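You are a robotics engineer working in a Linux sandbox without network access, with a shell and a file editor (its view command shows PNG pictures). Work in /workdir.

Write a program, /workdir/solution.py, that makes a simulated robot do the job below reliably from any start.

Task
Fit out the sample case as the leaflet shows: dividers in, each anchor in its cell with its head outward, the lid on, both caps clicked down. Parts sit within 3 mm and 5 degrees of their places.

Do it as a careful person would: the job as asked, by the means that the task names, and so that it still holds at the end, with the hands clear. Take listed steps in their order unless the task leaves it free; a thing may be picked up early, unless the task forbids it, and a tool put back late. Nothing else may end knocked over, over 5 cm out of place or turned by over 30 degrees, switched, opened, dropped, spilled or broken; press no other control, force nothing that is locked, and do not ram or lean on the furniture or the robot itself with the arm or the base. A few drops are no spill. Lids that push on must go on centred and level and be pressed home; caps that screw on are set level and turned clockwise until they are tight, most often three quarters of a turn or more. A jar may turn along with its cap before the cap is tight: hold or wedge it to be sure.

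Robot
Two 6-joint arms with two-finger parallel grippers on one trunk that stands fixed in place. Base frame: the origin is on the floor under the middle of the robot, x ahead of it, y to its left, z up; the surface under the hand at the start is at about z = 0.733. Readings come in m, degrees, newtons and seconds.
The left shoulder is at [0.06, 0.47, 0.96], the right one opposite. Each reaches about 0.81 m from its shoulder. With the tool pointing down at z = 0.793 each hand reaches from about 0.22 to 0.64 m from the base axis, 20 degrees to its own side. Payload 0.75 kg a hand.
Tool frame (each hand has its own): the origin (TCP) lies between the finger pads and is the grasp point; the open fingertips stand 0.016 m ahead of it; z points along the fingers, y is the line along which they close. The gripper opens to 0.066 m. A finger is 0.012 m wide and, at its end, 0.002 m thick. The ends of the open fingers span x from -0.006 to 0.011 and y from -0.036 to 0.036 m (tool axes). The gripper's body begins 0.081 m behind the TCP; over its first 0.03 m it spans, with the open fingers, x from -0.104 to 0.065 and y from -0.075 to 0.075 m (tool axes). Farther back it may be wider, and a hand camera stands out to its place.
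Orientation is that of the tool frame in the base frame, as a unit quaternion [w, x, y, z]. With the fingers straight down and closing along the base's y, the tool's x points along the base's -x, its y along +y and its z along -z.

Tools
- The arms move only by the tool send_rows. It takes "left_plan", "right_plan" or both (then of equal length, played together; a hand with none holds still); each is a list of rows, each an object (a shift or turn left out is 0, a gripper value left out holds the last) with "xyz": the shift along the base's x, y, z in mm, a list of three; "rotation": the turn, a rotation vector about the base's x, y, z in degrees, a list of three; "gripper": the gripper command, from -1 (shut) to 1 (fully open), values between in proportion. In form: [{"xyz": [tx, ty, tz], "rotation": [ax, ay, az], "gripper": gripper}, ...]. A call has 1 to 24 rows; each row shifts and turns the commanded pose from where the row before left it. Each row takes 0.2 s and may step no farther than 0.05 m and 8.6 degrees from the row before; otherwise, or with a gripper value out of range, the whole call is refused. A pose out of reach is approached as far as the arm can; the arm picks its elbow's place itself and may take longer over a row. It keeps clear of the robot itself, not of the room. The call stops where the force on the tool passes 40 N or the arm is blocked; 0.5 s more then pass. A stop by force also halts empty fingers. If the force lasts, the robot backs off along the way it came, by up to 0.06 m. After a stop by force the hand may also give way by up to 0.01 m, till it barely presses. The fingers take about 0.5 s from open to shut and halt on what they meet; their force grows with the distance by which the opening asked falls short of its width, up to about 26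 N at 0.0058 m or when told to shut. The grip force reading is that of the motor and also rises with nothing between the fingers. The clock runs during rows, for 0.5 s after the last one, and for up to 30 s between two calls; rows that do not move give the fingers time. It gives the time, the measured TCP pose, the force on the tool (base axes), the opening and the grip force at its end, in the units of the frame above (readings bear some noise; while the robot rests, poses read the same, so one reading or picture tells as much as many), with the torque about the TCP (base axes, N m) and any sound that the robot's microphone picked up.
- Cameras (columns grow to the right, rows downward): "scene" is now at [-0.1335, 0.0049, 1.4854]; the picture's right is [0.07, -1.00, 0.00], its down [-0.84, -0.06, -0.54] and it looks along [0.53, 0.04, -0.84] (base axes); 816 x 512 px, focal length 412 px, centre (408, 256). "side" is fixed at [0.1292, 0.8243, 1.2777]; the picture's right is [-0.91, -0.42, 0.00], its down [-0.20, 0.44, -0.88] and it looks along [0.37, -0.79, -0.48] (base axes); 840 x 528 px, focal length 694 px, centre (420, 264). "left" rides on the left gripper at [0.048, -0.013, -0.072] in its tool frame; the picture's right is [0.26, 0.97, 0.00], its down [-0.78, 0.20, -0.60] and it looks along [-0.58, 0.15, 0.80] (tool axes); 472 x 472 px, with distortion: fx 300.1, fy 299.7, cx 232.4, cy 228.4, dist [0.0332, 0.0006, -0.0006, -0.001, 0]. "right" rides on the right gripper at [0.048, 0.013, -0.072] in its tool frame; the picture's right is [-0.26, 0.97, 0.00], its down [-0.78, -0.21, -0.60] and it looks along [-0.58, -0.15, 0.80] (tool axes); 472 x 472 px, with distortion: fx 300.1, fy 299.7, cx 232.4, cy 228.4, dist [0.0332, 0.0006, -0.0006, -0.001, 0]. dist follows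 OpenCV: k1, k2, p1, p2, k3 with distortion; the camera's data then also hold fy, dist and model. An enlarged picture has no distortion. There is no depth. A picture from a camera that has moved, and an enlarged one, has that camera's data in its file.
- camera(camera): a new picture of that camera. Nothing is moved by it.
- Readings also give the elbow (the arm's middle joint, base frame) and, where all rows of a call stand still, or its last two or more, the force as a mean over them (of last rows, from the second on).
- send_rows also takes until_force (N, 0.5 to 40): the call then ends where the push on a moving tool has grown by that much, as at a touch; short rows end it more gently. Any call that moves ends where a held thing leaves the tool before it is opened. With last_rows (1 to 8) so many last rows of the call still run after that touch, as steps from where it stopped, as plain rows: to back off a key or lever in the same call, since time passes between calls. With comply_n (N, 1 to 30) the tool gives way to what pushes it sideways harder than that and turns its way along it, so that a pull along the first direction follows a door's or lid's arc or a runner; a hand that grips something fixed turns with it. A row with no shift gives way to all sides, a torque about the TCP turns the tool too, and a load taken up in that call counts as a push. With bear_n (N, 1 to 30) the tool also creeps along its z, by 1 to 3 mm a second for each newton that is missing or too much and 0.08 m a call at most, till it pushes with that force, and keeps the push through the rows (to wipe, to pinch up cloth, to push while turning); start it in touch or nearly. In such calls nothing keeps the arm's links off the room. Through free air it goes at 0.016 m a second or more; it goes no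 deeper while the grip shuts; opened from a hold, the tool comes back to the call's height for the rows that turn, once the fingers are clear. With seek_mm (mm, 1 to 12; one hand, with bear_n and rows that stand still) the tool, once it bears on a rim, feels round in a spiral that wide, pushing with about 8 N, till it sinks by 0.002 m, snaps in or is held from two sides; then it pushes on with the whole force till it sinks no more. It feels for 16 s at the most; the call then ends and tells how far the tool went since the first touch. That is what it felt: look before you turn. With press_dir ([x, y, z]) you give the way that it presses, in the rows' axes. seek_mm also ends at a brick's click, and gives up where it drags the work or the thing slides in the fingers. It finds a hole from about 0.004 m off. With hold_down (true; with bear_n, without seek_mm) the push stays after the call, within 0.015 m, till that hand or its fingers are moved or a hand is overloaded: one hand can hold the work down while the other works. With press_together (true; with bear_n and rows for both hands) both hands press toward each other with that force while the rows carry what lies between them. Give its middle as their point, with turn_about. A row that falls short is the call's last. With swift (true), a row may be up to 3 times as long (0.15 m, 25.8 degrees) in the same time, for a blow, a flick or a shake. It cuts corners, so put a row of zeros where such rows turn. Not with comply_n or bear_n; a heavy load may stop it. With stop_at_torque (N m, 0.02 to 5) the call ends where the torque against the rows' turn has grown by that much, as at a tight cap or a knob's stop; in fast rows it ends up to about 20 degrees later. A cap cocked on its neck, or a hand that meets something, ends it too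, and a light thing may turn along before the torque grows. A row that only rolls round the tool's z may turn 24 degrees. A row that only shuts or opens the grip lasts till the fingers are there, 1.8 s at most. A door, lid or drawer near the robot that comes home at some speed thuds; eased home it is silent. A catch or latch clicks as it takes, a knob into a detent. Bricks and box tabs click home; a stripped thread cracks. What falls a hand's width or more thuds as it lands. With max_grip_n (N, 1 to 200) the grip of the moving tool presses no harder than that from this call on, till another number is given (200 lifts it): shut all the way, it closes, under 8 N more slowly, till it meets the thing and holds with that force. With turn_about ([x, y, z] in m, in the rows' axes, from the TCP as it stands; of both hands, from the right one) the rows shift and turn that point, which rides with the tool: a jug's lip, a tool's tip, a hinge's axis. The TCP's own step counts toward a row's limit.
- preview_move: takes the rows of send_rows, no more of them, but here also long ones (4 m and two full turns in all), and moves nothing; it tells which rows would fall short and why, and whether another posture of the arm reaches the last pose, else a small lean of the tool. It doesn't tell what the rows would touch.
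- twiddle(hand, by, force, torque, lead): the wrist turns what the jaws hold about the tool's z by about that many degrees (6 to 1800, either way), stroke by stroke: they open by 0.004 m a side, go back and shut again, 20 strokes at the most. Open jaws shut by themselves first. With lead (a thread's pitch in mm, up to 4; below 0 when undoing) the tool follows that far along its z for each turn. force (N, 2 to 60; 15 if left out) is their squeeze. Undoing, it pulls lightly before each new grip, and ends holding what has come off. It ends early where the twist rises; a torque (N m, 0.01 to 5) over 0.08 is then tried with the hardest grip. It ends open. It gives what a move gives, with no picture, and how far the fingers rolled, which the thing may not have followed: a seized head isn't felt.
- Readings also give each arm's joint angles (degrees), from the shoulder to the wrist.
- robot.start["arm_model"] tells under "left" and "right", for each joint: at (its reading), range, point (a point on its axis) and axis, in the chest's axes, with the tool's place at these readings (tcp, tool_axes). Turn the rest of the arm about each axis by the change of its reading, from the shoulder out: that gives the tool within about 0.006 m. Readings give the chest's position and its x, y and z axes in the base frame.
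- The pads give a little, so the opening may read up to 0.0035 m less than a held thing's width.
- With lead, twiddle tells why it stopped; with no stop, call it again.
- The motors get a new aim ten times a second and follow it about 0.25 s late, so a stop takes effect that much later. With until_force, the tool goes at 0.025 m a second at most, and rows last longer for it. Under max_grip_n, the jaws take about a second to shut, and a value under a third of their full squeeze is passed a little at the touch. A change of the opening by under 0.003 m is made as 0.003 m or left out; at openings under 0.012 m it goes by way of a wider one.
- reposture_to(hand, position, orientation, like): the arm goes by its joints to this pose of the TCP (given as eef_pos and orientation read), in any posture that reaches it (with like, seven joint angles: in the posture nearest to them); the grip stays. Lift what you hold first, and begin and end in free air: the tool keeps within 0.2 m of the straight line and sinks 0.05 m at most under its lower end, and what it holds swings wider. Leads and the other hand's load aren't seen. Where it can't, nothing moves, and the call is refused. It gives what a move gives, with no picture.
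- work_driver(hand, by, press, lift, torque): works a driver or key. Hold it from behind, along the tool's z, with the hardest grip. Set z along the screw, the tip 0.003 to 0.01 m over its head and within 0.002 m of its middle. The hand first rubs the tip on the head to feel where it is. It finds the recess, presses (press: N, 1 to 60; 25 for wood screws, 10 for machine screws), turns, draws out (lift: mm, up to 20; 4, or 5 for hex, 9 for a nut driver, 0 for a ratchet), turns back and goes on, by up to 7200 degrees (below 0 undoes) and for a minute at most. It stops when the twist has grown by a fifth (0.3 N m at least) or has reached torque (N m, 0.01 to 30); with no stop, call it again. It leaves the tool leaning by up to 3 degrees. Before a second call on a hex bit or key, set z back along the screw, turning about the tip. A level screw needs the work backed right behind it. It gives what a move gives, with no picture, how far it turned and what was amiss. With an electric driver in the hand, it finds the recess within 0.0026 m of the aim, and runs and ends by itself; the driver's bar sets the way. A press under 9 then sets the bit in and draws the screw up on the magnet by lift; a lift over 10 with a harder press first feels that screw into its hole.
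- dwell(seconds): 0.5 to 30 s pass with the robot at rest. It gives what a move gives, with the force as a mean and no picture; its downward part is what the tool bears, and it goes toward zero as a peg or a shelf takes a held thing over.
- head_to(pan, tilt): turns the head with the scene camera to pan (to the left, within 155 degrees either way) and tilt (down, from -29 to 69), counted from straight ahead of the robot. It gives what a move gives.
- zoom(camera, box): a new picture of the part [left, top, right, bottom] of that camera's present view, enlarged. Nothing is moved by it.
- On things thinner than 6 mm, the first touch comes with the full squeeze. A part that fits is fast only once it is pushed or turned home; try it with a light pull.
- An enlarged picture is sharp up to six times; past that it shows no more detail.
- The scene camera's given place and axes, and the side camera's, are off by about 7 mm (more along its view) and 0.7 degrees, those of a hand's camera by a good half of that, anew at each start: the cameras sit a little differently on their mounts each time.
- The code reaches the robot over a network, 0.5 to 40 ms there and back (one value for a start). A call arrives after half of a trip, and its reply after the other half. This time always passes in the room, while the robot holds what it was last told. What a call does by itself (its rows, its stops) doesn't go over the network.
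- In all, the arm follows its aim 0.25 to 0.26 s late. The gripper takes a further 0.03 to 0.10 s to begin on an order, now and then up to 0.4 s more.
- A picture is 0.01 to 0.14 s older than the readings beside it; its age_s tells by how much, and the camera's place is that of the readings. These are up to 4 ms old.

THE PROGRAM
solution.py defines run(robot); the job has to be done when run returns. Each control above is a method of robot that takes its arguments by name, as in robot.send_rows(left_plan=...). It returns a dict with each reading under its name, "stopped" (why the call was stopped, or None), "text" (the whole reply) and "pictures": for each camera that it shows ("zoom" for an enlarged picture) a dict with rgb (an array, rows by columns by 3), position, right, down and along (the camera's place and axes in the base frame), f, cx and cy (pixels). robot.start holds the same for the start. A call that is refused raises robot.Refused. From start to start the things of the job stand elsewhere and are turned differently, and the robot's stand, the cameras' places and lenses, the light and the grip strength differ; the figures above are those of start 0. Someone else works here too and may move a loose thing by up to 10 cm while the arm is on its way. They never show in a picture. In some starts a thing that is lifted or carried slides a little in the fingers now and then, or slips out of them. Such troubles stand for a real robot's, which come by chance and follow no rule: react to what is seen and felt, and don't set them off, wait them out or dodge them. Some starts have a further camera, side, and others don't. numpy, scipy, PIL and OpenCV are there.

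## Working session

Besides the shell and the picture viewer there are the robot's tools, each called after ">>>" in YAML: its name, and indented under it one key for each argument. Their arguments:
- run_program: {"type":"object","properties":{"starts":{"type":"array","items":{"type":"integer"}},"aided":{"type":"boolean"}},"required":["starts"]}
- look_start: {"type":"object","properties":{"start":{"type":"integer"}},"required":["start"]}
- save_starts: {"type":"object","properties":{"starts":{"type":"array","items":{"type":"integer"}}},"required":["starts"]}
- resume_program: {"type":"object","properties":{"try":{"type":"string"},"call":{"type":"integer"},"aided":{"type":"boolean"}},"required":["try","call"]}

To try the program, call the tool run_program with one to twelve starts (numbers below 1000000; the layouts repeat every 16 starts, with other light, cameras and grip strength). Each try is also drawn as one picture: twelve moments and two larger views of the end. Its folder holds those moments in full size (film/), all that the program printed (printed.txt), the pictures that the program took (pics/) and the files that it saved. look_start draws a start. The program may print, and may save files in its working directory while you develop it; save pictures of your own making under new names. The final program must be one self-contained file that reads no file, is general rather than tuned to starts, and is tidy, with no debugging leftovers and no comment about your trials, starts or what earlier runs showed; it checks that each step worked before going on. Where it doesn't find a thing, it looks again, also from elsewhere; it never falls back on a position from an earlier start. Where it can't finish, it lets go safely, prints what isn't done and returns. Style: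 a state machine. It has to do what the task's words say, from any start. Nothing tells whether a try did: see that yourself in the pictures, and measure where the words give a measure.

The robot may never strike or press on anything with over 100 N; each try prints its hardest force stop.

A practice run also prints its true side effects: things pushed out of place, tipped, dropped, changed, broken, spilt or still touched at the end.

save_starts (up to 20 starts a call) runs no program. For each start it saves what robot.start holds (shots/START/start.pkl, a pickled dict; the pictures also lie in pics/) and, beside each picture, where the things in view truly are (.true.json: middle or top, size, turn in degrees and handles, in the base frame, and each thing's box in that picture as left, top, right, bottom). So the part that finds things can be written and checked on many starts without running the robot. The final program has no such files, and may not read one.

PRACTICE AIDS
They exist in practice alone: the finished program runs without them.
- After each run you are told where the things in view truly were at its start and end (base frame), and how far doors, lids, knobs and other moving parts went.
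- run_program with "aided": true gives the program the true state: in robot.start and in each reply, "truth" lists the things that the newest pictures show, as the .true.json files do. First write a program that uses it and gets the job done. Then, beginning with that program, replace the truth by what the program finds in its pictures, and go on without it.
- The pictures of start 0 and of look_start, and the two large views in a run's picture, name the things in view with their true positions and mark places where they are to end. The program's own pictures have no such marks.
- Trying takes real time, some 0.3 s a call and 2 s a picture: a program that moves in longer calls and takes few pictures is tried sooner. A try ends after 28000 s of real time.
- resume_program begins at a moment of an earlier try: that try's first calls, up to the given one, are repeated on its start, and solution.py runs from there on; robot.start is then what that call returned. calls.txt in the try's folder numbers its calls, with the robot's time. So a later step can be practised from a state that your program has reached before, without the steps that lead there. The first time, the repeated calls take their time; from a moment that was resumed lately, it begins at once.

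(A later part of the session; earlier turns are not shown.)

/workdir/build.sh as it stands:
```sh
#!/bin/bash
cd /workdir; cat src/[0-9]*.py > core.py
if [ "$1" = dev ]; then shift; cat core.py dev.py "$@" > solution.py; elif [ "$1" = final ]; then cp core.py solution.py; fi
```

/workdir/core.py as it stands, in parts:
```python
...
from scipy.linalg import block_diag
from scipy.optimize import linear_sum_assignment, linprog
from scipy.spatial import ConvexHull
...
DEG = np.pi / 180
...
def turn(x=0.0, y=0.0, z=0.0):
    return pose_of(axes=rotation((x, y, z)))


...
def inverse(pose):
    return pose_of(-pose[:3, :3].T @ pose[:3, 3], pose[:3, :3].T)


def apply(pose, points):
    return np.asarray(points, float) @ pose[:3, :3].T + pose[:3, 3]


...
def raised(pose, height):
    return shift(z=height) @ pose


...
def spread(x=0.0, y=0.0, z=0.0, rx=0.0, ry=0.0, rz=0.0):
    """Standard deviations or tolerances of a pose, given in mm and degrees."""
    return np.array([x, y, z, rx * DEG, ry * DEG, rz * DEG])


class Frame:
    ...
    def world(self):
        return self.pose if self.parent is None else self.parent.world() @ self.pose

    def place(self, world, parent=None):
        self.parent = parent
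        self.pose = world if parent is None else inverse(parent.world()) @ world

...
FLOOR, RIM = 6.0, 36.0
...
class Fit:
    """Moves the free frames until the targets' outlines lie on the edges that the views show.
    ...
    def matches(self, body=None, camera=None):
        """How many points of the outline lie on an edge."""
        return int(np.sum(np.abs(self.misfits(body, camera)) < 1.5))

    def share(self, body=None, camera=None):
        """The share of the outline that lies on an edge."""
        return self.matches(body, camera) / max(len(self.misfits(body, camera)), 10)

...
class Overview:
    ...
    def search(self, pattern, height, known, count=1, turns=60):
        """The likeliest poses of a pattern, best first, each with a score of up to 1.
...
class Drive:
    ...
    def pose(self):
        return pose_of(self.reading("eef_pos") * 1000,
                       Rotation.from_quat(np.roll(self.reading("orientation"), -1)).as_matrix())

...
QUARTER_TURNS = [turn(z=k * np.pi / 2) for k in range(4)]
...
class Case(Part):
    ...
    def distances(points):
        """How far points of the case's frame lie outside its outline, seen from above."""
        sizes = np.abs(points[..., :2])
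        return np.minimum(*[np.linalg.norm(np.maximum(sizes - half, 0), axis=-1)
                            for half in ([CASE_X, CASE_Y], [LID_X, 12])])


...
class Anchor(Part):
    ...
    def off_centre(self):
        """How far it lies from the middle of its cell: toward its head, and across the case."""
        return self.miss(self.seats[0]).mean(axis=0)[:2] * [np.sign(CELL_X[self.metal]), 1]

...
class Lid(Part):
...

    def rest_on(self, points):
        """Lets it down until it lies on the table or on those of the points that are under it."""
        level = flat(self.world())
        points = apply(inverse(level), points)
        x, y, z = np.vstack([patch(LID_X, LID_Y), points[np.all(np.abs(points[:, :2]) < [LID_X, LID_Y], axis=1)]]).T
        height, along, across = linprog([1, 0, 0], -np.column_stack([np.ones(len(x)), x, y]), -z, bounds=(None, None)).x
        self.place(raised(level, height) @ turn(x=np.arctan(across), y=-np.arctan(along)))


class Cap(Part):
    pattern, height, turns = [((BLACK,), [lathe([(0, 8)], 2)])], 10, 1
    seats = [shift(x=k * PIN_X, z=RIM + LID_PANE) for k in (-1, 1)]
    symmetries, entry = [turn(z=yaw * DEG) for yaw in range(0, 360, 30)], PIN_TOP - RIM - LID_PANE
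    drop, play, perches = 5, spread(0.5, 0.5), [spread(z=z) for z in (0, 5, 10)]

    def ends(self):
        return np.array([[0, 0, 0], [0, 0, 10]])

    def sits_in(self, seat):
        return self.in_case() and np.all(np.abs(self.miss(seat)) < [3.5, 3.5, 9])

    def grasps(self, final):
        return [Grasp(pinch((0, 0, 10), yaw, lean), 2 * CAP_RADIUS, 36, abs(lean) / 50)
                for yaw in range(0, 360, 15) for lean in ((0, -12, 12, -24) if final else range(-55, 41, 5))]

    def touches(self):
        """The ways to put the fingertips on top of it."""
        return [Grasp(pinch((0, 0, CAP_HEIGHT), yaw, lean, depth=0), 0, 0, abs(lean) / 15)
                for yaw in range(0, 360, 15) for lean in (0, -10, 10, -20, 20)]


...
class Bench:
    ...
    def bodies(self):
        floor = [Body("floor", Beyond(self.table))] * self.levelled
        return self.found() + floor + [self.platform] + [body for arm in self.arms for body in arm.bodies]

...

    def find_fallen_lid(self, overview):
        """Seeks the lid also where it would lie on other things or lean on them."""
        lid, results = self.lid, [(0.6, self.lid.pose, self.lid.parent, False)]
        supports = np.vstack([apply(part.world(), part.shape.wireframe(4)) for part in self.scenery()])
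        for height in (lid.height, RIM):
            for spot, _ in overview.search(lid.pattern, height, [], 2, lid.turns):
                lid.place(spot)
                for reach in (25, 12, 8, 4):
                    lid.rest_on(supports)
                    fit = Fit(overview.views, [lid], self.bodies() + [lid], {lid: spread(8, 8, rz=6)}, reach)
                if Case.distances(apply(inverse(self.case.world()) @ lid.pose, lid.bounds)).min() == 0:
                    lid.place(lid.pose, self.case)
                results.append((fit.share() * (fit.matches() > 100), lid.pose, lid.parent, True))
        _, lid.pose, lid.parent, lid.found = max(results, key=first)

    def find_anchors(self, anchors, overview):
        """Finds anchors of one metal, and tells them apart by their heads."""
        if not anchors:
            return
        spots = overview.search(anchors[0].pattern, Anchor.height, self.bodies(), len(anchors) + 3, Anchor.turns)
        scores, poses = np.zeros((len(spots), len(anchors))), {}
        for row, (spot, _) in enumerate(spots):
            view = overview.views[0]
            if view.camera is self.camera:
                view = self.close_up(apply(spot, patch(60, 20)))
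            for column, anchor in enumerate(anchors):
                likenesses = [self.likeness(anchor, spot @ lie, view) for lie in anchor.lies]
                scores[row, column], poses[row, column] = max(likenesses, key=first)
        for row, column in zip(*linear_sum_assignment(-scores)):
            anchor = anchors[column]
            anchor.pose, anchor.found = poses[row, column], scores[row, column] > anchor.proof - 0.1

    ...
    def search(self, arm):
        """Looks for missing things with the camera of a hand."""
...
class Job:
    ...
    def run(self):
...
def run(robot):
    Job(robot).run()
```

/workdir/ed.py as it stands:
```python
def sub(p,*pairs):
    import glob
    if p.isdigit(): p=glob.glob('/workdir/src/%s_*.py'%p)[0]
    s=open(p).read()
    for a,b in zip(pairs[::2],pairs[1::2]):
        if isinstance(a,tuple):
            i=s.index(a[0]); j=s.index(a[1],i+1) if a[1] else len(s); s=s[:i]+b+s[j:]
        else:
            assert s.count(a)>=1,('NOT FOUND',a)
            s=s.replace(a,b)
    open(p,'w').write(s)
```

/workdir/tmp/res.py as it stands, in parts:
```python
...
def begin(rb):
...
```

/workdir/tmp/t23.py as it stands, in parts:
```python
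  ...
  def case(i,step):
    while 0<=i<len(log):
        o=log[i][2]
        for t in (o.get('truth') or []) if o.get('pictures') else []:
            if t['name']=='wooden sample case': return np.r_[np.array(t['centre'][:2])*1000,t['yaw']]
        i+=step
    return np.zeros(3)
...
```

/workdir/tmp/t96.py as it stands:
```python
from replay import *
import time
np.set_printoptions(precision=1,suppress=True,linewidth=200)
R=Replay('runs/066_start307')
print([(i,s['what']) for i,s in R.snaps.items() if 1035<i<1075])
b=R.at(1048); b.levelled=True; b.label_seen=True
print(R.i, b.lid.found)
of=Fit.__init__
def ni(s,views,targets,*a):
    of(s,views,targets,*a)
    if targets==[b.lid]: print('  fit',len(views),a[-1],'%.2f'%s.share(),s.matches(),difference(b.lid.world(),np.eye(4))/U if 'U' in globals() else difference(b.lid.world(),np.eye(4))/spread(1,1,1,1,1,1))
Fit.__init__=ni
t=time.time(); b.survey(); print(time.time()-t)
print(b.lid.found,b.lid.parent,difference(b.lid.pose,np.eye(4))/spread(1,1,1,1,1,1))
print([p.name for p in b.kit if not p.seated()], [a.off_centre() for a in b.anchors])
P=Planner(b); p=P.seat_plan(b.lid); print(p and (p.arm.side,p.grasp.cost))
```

```bash
cd /workdir && cat > tmp/e1.py <<'EOF'
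from ed import sub
sub('10', 'from scipy.optimize import linear_sum_assignment, linprog', 'from scipy.optimize import linear_sum_assignment')
sub('70', ('''
    def rest_on(self, points):''', '''

class Cap(Part):'''), '')
sub('80', ('''    def find_fallen_lid(self, overview):''', '''    def find_anchors(self, anchors, overview):'''), '''    def find_fallen_lid(self, overview):
        """Seeks the lid also where it would lie on the case or lean on it."""
        lid, results = self.lid, [(0.6, self.lid.pose, self.lid.parent, False)]
        for spot, _ in overview.search(lid.pattern, RIM, [], 2, lid.turns):
            for tilt in [np.eye(4)] + [side @ turn(x=10 * DEG) @ inverse(side) for side in QUARTER_TURNS]:
                lid.place(raised(spot, RIM) @ tilt)
                for reach in (25, 25, 12, 4):
                    fit = Fit(overview.views, [lid], self.bodies() + [lid], {lid: spread(20, 20, 20, 5, 5, 6)}, reach)
                results.append((fit.share() * (fit.matches() > 100), lid.pose, None, True))
        _, lid.pose, lid.parent, lid.found = max(results, key=first)
        if lid.found and Case.distances(apply(inverse(self.case.world()) @ lid.pose, lid.bounds)).min() == 0:
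            lid.place(lid.pose, self.case)

''')
EOF
./py tmp/e1.py && ./build.sh && ./py tmp/t96.py
```

```text
[(1038, ('look', 'right', 'lid', (), {})), (1047, ('survey',)), (1053, ('inspect',)), (1059, ('look', 'left', 'long divider 3', (), {})), (1069, ('survey',))]
1047 False
  fit 6 25 0.96 652 [376.5 -26.8  46.2  -1.7   3.5  50.5]
  fit 6 25 0.96 650 [376.4 -26.8  46.4  -1.7   3.5  50.5]
  fit 6 12 0.96 650 [376.4 -26.8  46.4  -1.7   3.5  50.5]
  fit 6 4 0.96 650 [376.4 -26.8  46.4  -1.7   3.5  50.5]
  fit 6 25 0.96 649 [376.4 -26.8  46.3  -1.7   3.5  50.5]
  fit 6 25 0.96 650 [376.4 -26.8  46.4  -1.7   3.5  50.5]
  fit 6 12 0.96 650 [376.4 -26.8  46.4  -1.7   3.5  50.5]
  fit 6 4 0.96 650 [376.4 -26.8  46.4  -1.7   3.5  50.5]
  fit 6 25 0.96 649 [376.4 -26.8  46.3  -1.7   3.5  50.5]
  fit 6 25 0.96 650 [376.4 -26.8  46.4  -1.7   3.5  50.5]
  fit 6 12 0.96 650 [376.4 -26.8  46.4  -1.7   3.5  50.5]
  fit 6 4 0.96 650 [376.4 -26.8  46.4  -1.7   3.5  50.5]
  fit 6 25 0.96 651 [376.5 -26.8  46.1  -1.7   3.5  50.5]
  fit 6 25 0.96 649 [376.4 -26.8  46.4  -1.7   3.5  50.5]
  fit 6 12 0.96 650 [376.4 -26.8  46.4  -1.7   3.5  50.5]
  fit 6 4 0.96 650 [376.4 -26.8  46.4  -1.7   3.5  50.5]
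  fit 6 25 0.96 650 [376.5 -26.8  46.1  -1.7   3.5  50.5]
  fit 6 25 0.96 650 [376.4 -26.8  46.4  -1.7   3.5  50.5]
  fit 6 12 0.96 650 [376.4 -26.8  46.4  -1.7   3.5  50.5]
  fit 6 4 0.96 650 [376.4 -26.8  46.4  -1.7   3.5  50.5]
  fit 6 25 0.28 355 [ 537.5 -144.7   33.8   -4.6   -2.3   53.2]
  fit 6 25 0.28 358 [ 541.  -144.7   31.4   -5.2   -3.7   53.8]
  fit 6 12 0.29 358 [ 543.7 -144.7   29.8   -5.7   -4.9   54.3]
  fit 6 4 0.29 358 [ 545.6 -144.7   28.    -5.7   -5.5   54.6]
  fit 6 25 0.27 352 [ 526.5 -144.4   23.     6.9    5.9   51.4]
  fit 6 25 0.27 349 [ 527.7 -144.5   22.1    6.8    5.6   51.6]
  fit 6 12 0.26 344 [ 528.7 -144.4   21.7    6.5    5.2   51.7]
  fit 6 4 0.26 346 [ 529.6 -144.4   21.2    6.4    5.    51.9]
  fit 6 25 0.28 357 [ 529.7 -144.7   40.4   -4.2    0.1   51.9]
  fit 6 25 0.28 357 [ 535.7 -144.7   36.4   -5.2   -2.    52.9]
  fit 6 12 0.28 355 [ 539.8 -144.7   32.8   -5.3   -3.3   53.5]
  fit 6 4 0.28 356 [ 542.7 -144.8   29.3   -4.9   -4.    54. ]
  fit 6 25 0.28 356 [ 540.  -144.5   36.3   -7.8   -4.7   53.6]
  fit 6 25 0.29 359 [ 542.9 -144.5   33.6   -7.7   -5.7   54.1]
  fit 6 12 0.29 355 [ 544.9 -144.5   32.7   -8.4   -6.8   54.4]
  fit 6 4 0.29 355 [ 546.4 -144.5   31.3   -8.3   -7.4   54.7]
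  fit 6 25 0.27 349 [ 542.9 -139.2   31.5   -1.4   -7.5   57. ]
  fit 6 25 0.30 351 [ 558.2 -139.5   19.    -1.3  -15.5   60.8]
  fit 6 12 0.30 361 [ 564.9 -140.7   12.2   -0.8  -19.4   62.5]
  fit 6 4 0.31 365 [ 565.2 -140.7   12.2   -0.9  -19.7   62.6]
  fit 3 5 0.13 124 [346.4  28.9  36.    0.    0.  -91.6]
  fit 3 3 0.11 96 [345.9  29.   36.    0.    0.  -91.7]
  fit 3 5 0.12 108 [346.4  36.   36.    0.    0.  -91.8]
  fit 3 3 0.09 79 [346.   36.1  36.    0.    0.  -91.6]
  fit 3 5 0.11 99 [346.2  24.2  36.    0.    0.  -91.6]
  fit 3 3 0.08 73 [345.7  25.1  36.    0.    0.  -91.6]
  fit 3 5 0.92 925 [376.7 -26.7  45.9  -1.8   3.5  50.4]
  fit 3 3 0.92 924 [376.7 -26.7  45.9  -1.8   3.5  50.4]
15.141074419021606
True <core.Case object at 0x7f42a69cd010> [ 54.7  29.   45.9  -4.7   1.4 141.8]
['lid', 'first cap', 'second cap'] [array([0.3, 0.2]), array([1. , 0.3]), array([-0.3,  0.7]), array([-0.7,  0.8]), array([0.6, 0.2]), array([-0.4, -1.6]), array([-0.6, -0.5]), array([0.1, 0.5]), array([0.5, 0.2]), array([0.3, 0.6])]
('left', 0.2)
```

```bash
cd /workdir && cat > tmp/e1.py <<'EOF'
from ed import sub
sub('80', ('''    def find_fallen_lid(self, overview):''', '''    def find_anchors(self, anchors, overview):'''), '''    def find_fallen_lid(self, overview):
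        """Seeks the lid off the table's plane: on top of other things, or leaning on them."""
        lid, results = self.lid, [(0.6, self.lid.pose, self.lid.parent, False)]
        for spot, _ in overview.search(lid.pattern, RIM, [], 3, lid.turns):
            lid.place(raised(spot, RIM))
            for reach in (25, 25, 12, 4):
                fit = Fit(overview.views, [lid], self.bodies() + [lid], {lid: spread(20, 20, 20, 5, 5, 6)}, reach)
            if fit.matches() > 100 and lid.pose[2, 3] > 6:
                apart = Case.distances(apply(inverse(self.case.world()) @ lid.pose, lid.bounds)).min()
                lid.place(lid.pose, None if apart else self.case)
                results.append((fit.share(), lid.pose, lid.parent, True))
        _, lid.pose, lid.parent, lid.found = max(results, key=first)

''')
EOF
./py tmp/e1.py && ./build.sh && ./py tmp/t96.py | tail -5; cat mkres.py; ./py mkres.py 066_start307 1047; cat tmp/x1.py
```

```text
  fit 3 3 0.92 924 [376.7 -26.7  45.9  -1.8   3.5  50.4]
13.35245394706726
True <core.Case object at 0x7f8be8109010> [ 54.7  29.   45.9  -4.7   1.4 141.8]
['lid', 'first cap', 'second cap'] [array([0.3, 0.2]), array([1. , 0.3]), array([-0.3,  0.7]), array([-0.7,  0.8]), array([0.6, 0.2]), array([-0.4, -1.6]), array([-0.6, -0.5]), array([0.1, 0.5]), array([0.5, 0.2]), array([0.3, 0.6])]
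('left', 0.2)
"""mkres.py RUN_startN call -> tmp/res.py with begin(rb), which restores the job as it was at that call (needs a snap there)"""
import pickle,sys,base64,zlib
log=pickle.load(open(f'runs/{sys.argv[1]}/log.pkl','rb')); i=int(sys.argv[2])
S=log[i][2]['snap'][-1]; st={k:log[0][2][k] for k in ('arm_model','chest position','chest axes','pictures')}
open('tmp/res.py','w').write('''
import base64,zlib
_S,_ST=_pk.loads(zlib.decompress(base64.b64decode(%r)))
def begin(rb):
    rb.start=dict(rb.start,**_ST); rb.start['pictures']={c:dict(p,rgb=np.zeros(p['shape'])) for c,p in _ST['pictures'].items()}; rb.log[0]=('start',{},rb.strip(rb.start))
    Job(rb); F=frames_of(B)
    for n,(pose,par,found,tint) in _S['frames'].items():
        F[n].pose,F[n].parent=pose,F.get(par)
        if found is not None: F[n].found=found
        if tint is not None: F[n].last_tint=F[n].first_tint=tint
    for a in B.arms:
        c=a.calibration; c.errors,c.covariance,a.correction,h=_S['arms'][a.side]; a.calibrated=True; c.chain=c.given.adjusted(c.errors); a.update()
        for p in hand_poses(a,CALIBRATION_VIEWS+SEARCH_VIEWS)+[a.park_pose()]:
            q=c.chain.solve(p); c.sightings.append((q,c.chain.forward(q)[0],np.linalg.inv(np.diag(c.NOISE**2))))
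    B.table=_S['table']; B.levelled=B.label_seen=True
'''%base64.b64encode(zlib.compress(pickle.dumps((S,st)))))
class Stop(Exception): pass
def _clear(self, points, ignore=(), limit=20.0):
    return min(body.shape.distance(apply(inverse(body.world()), points), limit) + 10*(body is self.bench.platform)
                   for body in self.bench.scenery() + [self.bench.platform] if body not in ignore)
Planner.clearance=_clear
def _g(s,r,p):
    if p.part.name=='cross divider':
        a=p.arm; pts=apply(a.hand.pose,box((-60,60),(-90,90),(-150,20)))
        B.close_up(pts); B.arms[0].view(pts)
        if 'side' in RB.start['pictures']:
            q=RB.start['pictures']['side']; d=np.array(RB.last[a.side+'_eef_pos'])+[0,0,.06]-q['position']; u=q['cx']+q['f']*(d@q['right'])/(d@q['along']); v=q['cy']+q['f']*(d@q['down'])/(d@q['along'])
            RB.zoom(camera='side',box=[int(u-90),int(v-60),int(u+90),int(v+60)])
        say('PICS')
hook(Worker,'grip',after=_g)
def _s(s,r,p): raise Stop
hook(Worker,'seat',after=_s)
def _f(s,r):
    raise Stop
hook(Job,'search',after=_f)
def main(rb):
    try: Job(rb).run()
    except Stop: pass
```

```bash
cd /workdir && cat > tmp/x1.py <<'EOF'
def main(rb):
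    begin(rb)
    J.checked={a:a.off_centre() for a in B.anchors}
    J.get_ready=J.survey
    J.run()
EOF
./build.sh dev tmp/common.py tmp/res.py tmp/x1.py
```

```text
(no output)
```

>>> resume_program:
  try: "066_start307"
  call: 1047
  aided: true

```text
start 307: the program ran to its end; ended at 1780 s after 174 calls; force stops 0; side effects: none; picture: runs/067_start307/film.png
truly, at the start (base frame, m): wooden sample case middle [0.529, -0.036, 0.755], turned -91.0 degrees; red cross divider middle [0.327, -0.387, 0.753], turned -67.0 degrees; white long divider middle [0.351, -0.377, 0.753], turned -67.0 degrees; white long divider middle [0.375, -0.366, 0.753], turned -67.0 degrees; white long divider middle [0.399, -0.356, 0.753], turned -67.0 degrees; white long divider middle [0.423, -0.346, 0.753], turned -67.0 degrees; gold countersunk anchor middle [0.501, 0.344, 0.739], turned 91.0 degrees; gold stud anchor middle [0.378, 0.142, 0.74], turned 68.0 degrees; gold dome anchor middle [0.646, 0.213, 0.74], turned -100.0 degrees; gold hook anchor middle [0.442, 0.227, 0.741], turned 95.0 degrees; gold eye anchor middle [0.323, 0.352, 0.741], turned 92.0 degrees; silver countersunk anchor middle [0.374, 0.327, 0.739], turned -79.0 degrees; silver stud anchor middle [0.59, 0.207, 0.74], turned 94.0 degrees; silver dome anchor middle [0.297, 0.166, 0.74], turned -90.0 degrees; silver hook anchor middle [0.529, 0.227, 0.741], turned -76.0 degrees; silver eye anchor middle [0.433, 0.346, 0.741], turned 102.0 degrees
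truly, at the end (base frame, m): wooden sample case middle [0.343, 0.031, 0.755], turned -91.0 degrees; red cross divider middle [0.343, 0.031, 0.75], turned -1.0 degrees; white long divider middle [0.289, 0.032, 0.75], turned -91.0 degrees; white long divider middle [0.325, 0.031, 0.75], turned -91.0 degrees; white long divider middle [0.362, 0.031, 0.75], turned -91.0 degrees; white long divider middle [0.398, 0.029, 0.75], turned -91.0 degrees; gold countersunk anchor middle [0.273, 0.088, 0.746], turned 93.0 degrees; gold stud anchor middle [0.309, 0.086, 0.746], turned 107.0 degrees; gold dome anchor middle [0.345, 0.086, 0.746], turned 7.0 degrees; gold hook anchor middle [0.381, 0.086, 0.747], turned -1.0 degrees; gold eye anchor middle [0.417, 0.085, 0.747], turned 105.0 degrees; silver countersunk anchor middle [0.271, -0.023, 0.746], turned -91.0 degrees; silver stud anchor middle [0.306, -0.024, 0.746], turned -91.0 degrees; silver dome anchor middle [0.342, -0.025, 0.746], turned -92.0 degrees; silver hook anchor middle [0.377, -0.025, 0.747], turned 178.0 degrees; silver eye anchor middle [0.413, -0.026, 0.747], turned -92.0 degrees
```

```bash
cd /workdir; grep -v " look \|  go " runs/067_start307/printed.txt | cut -c1-220 | tail -40
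```

```text
  13 1523 INSPECT x [ 0.3  1.  -0.3 -0.7  0.6 -0.4 -0.6  0.1  0.5  0.3] y [ 0.2  0.3  0.6  0.8  0.2 -1.6 -0.5  0.5  0.2  0.6] not seated ['lid', 'first cap', 'second cap'] [ 25.6 -54.5  18.9  83.9 112.4   1. ]
  13 1523    TRUE x [-0.2 -0.6  0.5  1.1 -0.3  0.8  0.4  0.5  0.2 -0.3] y [ 1.  1.  1.  1.  1. -1. -1. -0. -0.  1.]
  13 1523 SURVEY missing [] case [349.  29.] -91 True -91.0
  13 1523 SEAT lid left [-12.  -4.] roll -0
  27 1557   gap 0 -> 11.6 29.1
  45 1582   sink (15.700000000000003, 8.100000000000003) [-1.   0.8  8.7 -0.8  0.7  8.5]
  49 1584   sink (2,) [-0.3 -1.   3.8 -0.3 -1.   3.6]
  50 1588   gap 29.6 -> 29.6 0.0
  54 1590 SEATED lid [ 0.7 -0.  -0.   0.7 -0.1  0. ] true None roll 0
  59 1600 INSPECT x [ 0.2  0.9 -0.2 -0.8  0.8 -0.8 -0.8 -0.1  0.4  0.4] y [ 0.   0.2  0.5  0.7  0.1 -1.6 -0.7  0.4  0.1  0.5] not seated ['first cap', 'second cap'] [ 0.7  0.  -0.   0.7 -0.   0. ]
  59 1600    TRUE x [-0.2 -0.6  0.5  1.1 -0.3  0.8  0.4  0.5  0.2 -0.3] y [ 1.  1.  1.  1.  1. -1. -1. -0. -0.  1.]
  59 1600 SEAT first cap right [-0.  0.] roll 0
  71 1630   gap 0 -> 18.8 28.7
  88 1651   sink (12.200000000000003, 4.200000000000003) [-0.4 -0.2  3.5 -0.4 -0.2  3.5]
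  89 1652   gap 32.8 -> 32.8 0.0
  93 1654 SEATED first cap [0.3 0.  0.  0.3 0.  0. ] true None roll 0
 109 1683    SOUND heard: snap
 109 1683   pressed 22 [343.44 -91.83  74.5 ] [341.51 -95.93  72.99]
 113 1685 CLICKED first cap right None [ 0. -0.  0.  0. -0.  0.]
 113 1685 SEAT second cap left [ 0. -0.] roll -0
 127 1708   gap 0 -> 18.8 28.9
 142 1728   sink (12.200000000000003, 4.200000000000003) [-0.  -0.1  4.4 -0.1 -0.1  4.4]
 143 1729   gap 32.8 -> 32.8 0.0
 147 1731 SEATED second cap [0.2 0.3 0.  0.2 0.3 0. ] true None roll 0
 164 1758    SOUND heard: snap
 164 1758   pressed 22 [348.5  150.77  74.5 ] [346.21 153.07  74.47]
 168 1760 CLICKED second cap left None [-0.1  0.1 -0.  -0.1  0.1 -0. ]
 173 1768 INSPECT x [ 0.1  0.9 -0.4 -0.9  0.6 -0.6 -0.7 -0.   0.4  0.3] y [-0.1  0.1  0.4  0.6  0.  -1.6 -0.8  0.3  0.1  0.5] not seated [] [ 0.8 -0.1 -0.   0.8 -0.1  0. ] [-0.1  0.  -0.  -0.1  0.  -0. ] [-0.3  0.1 -0.  
 173 1768    TRUE x [-0.2 -0.6  0.5  1.1 -0.3  0.8  0.4  0.5  0.2 -0.3] y [ 1.  1.  1.  1.  1. -1. -1. -0. -0.  1.]
The case is fitted out and closed.
 174 1780 RESULT undone []
 174 1780 END wall 318 cpu 102



                                                                                                                                                                                                                            
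```

```bash
cd /workdir && ./build.sh dev tmp/common.py && rm -rf tmp/src_068 && cp -r src tmp/src_068 && df -h /workdir | tail -1
```

```text
/dev/vda        252G   23G   59G  28% /
```

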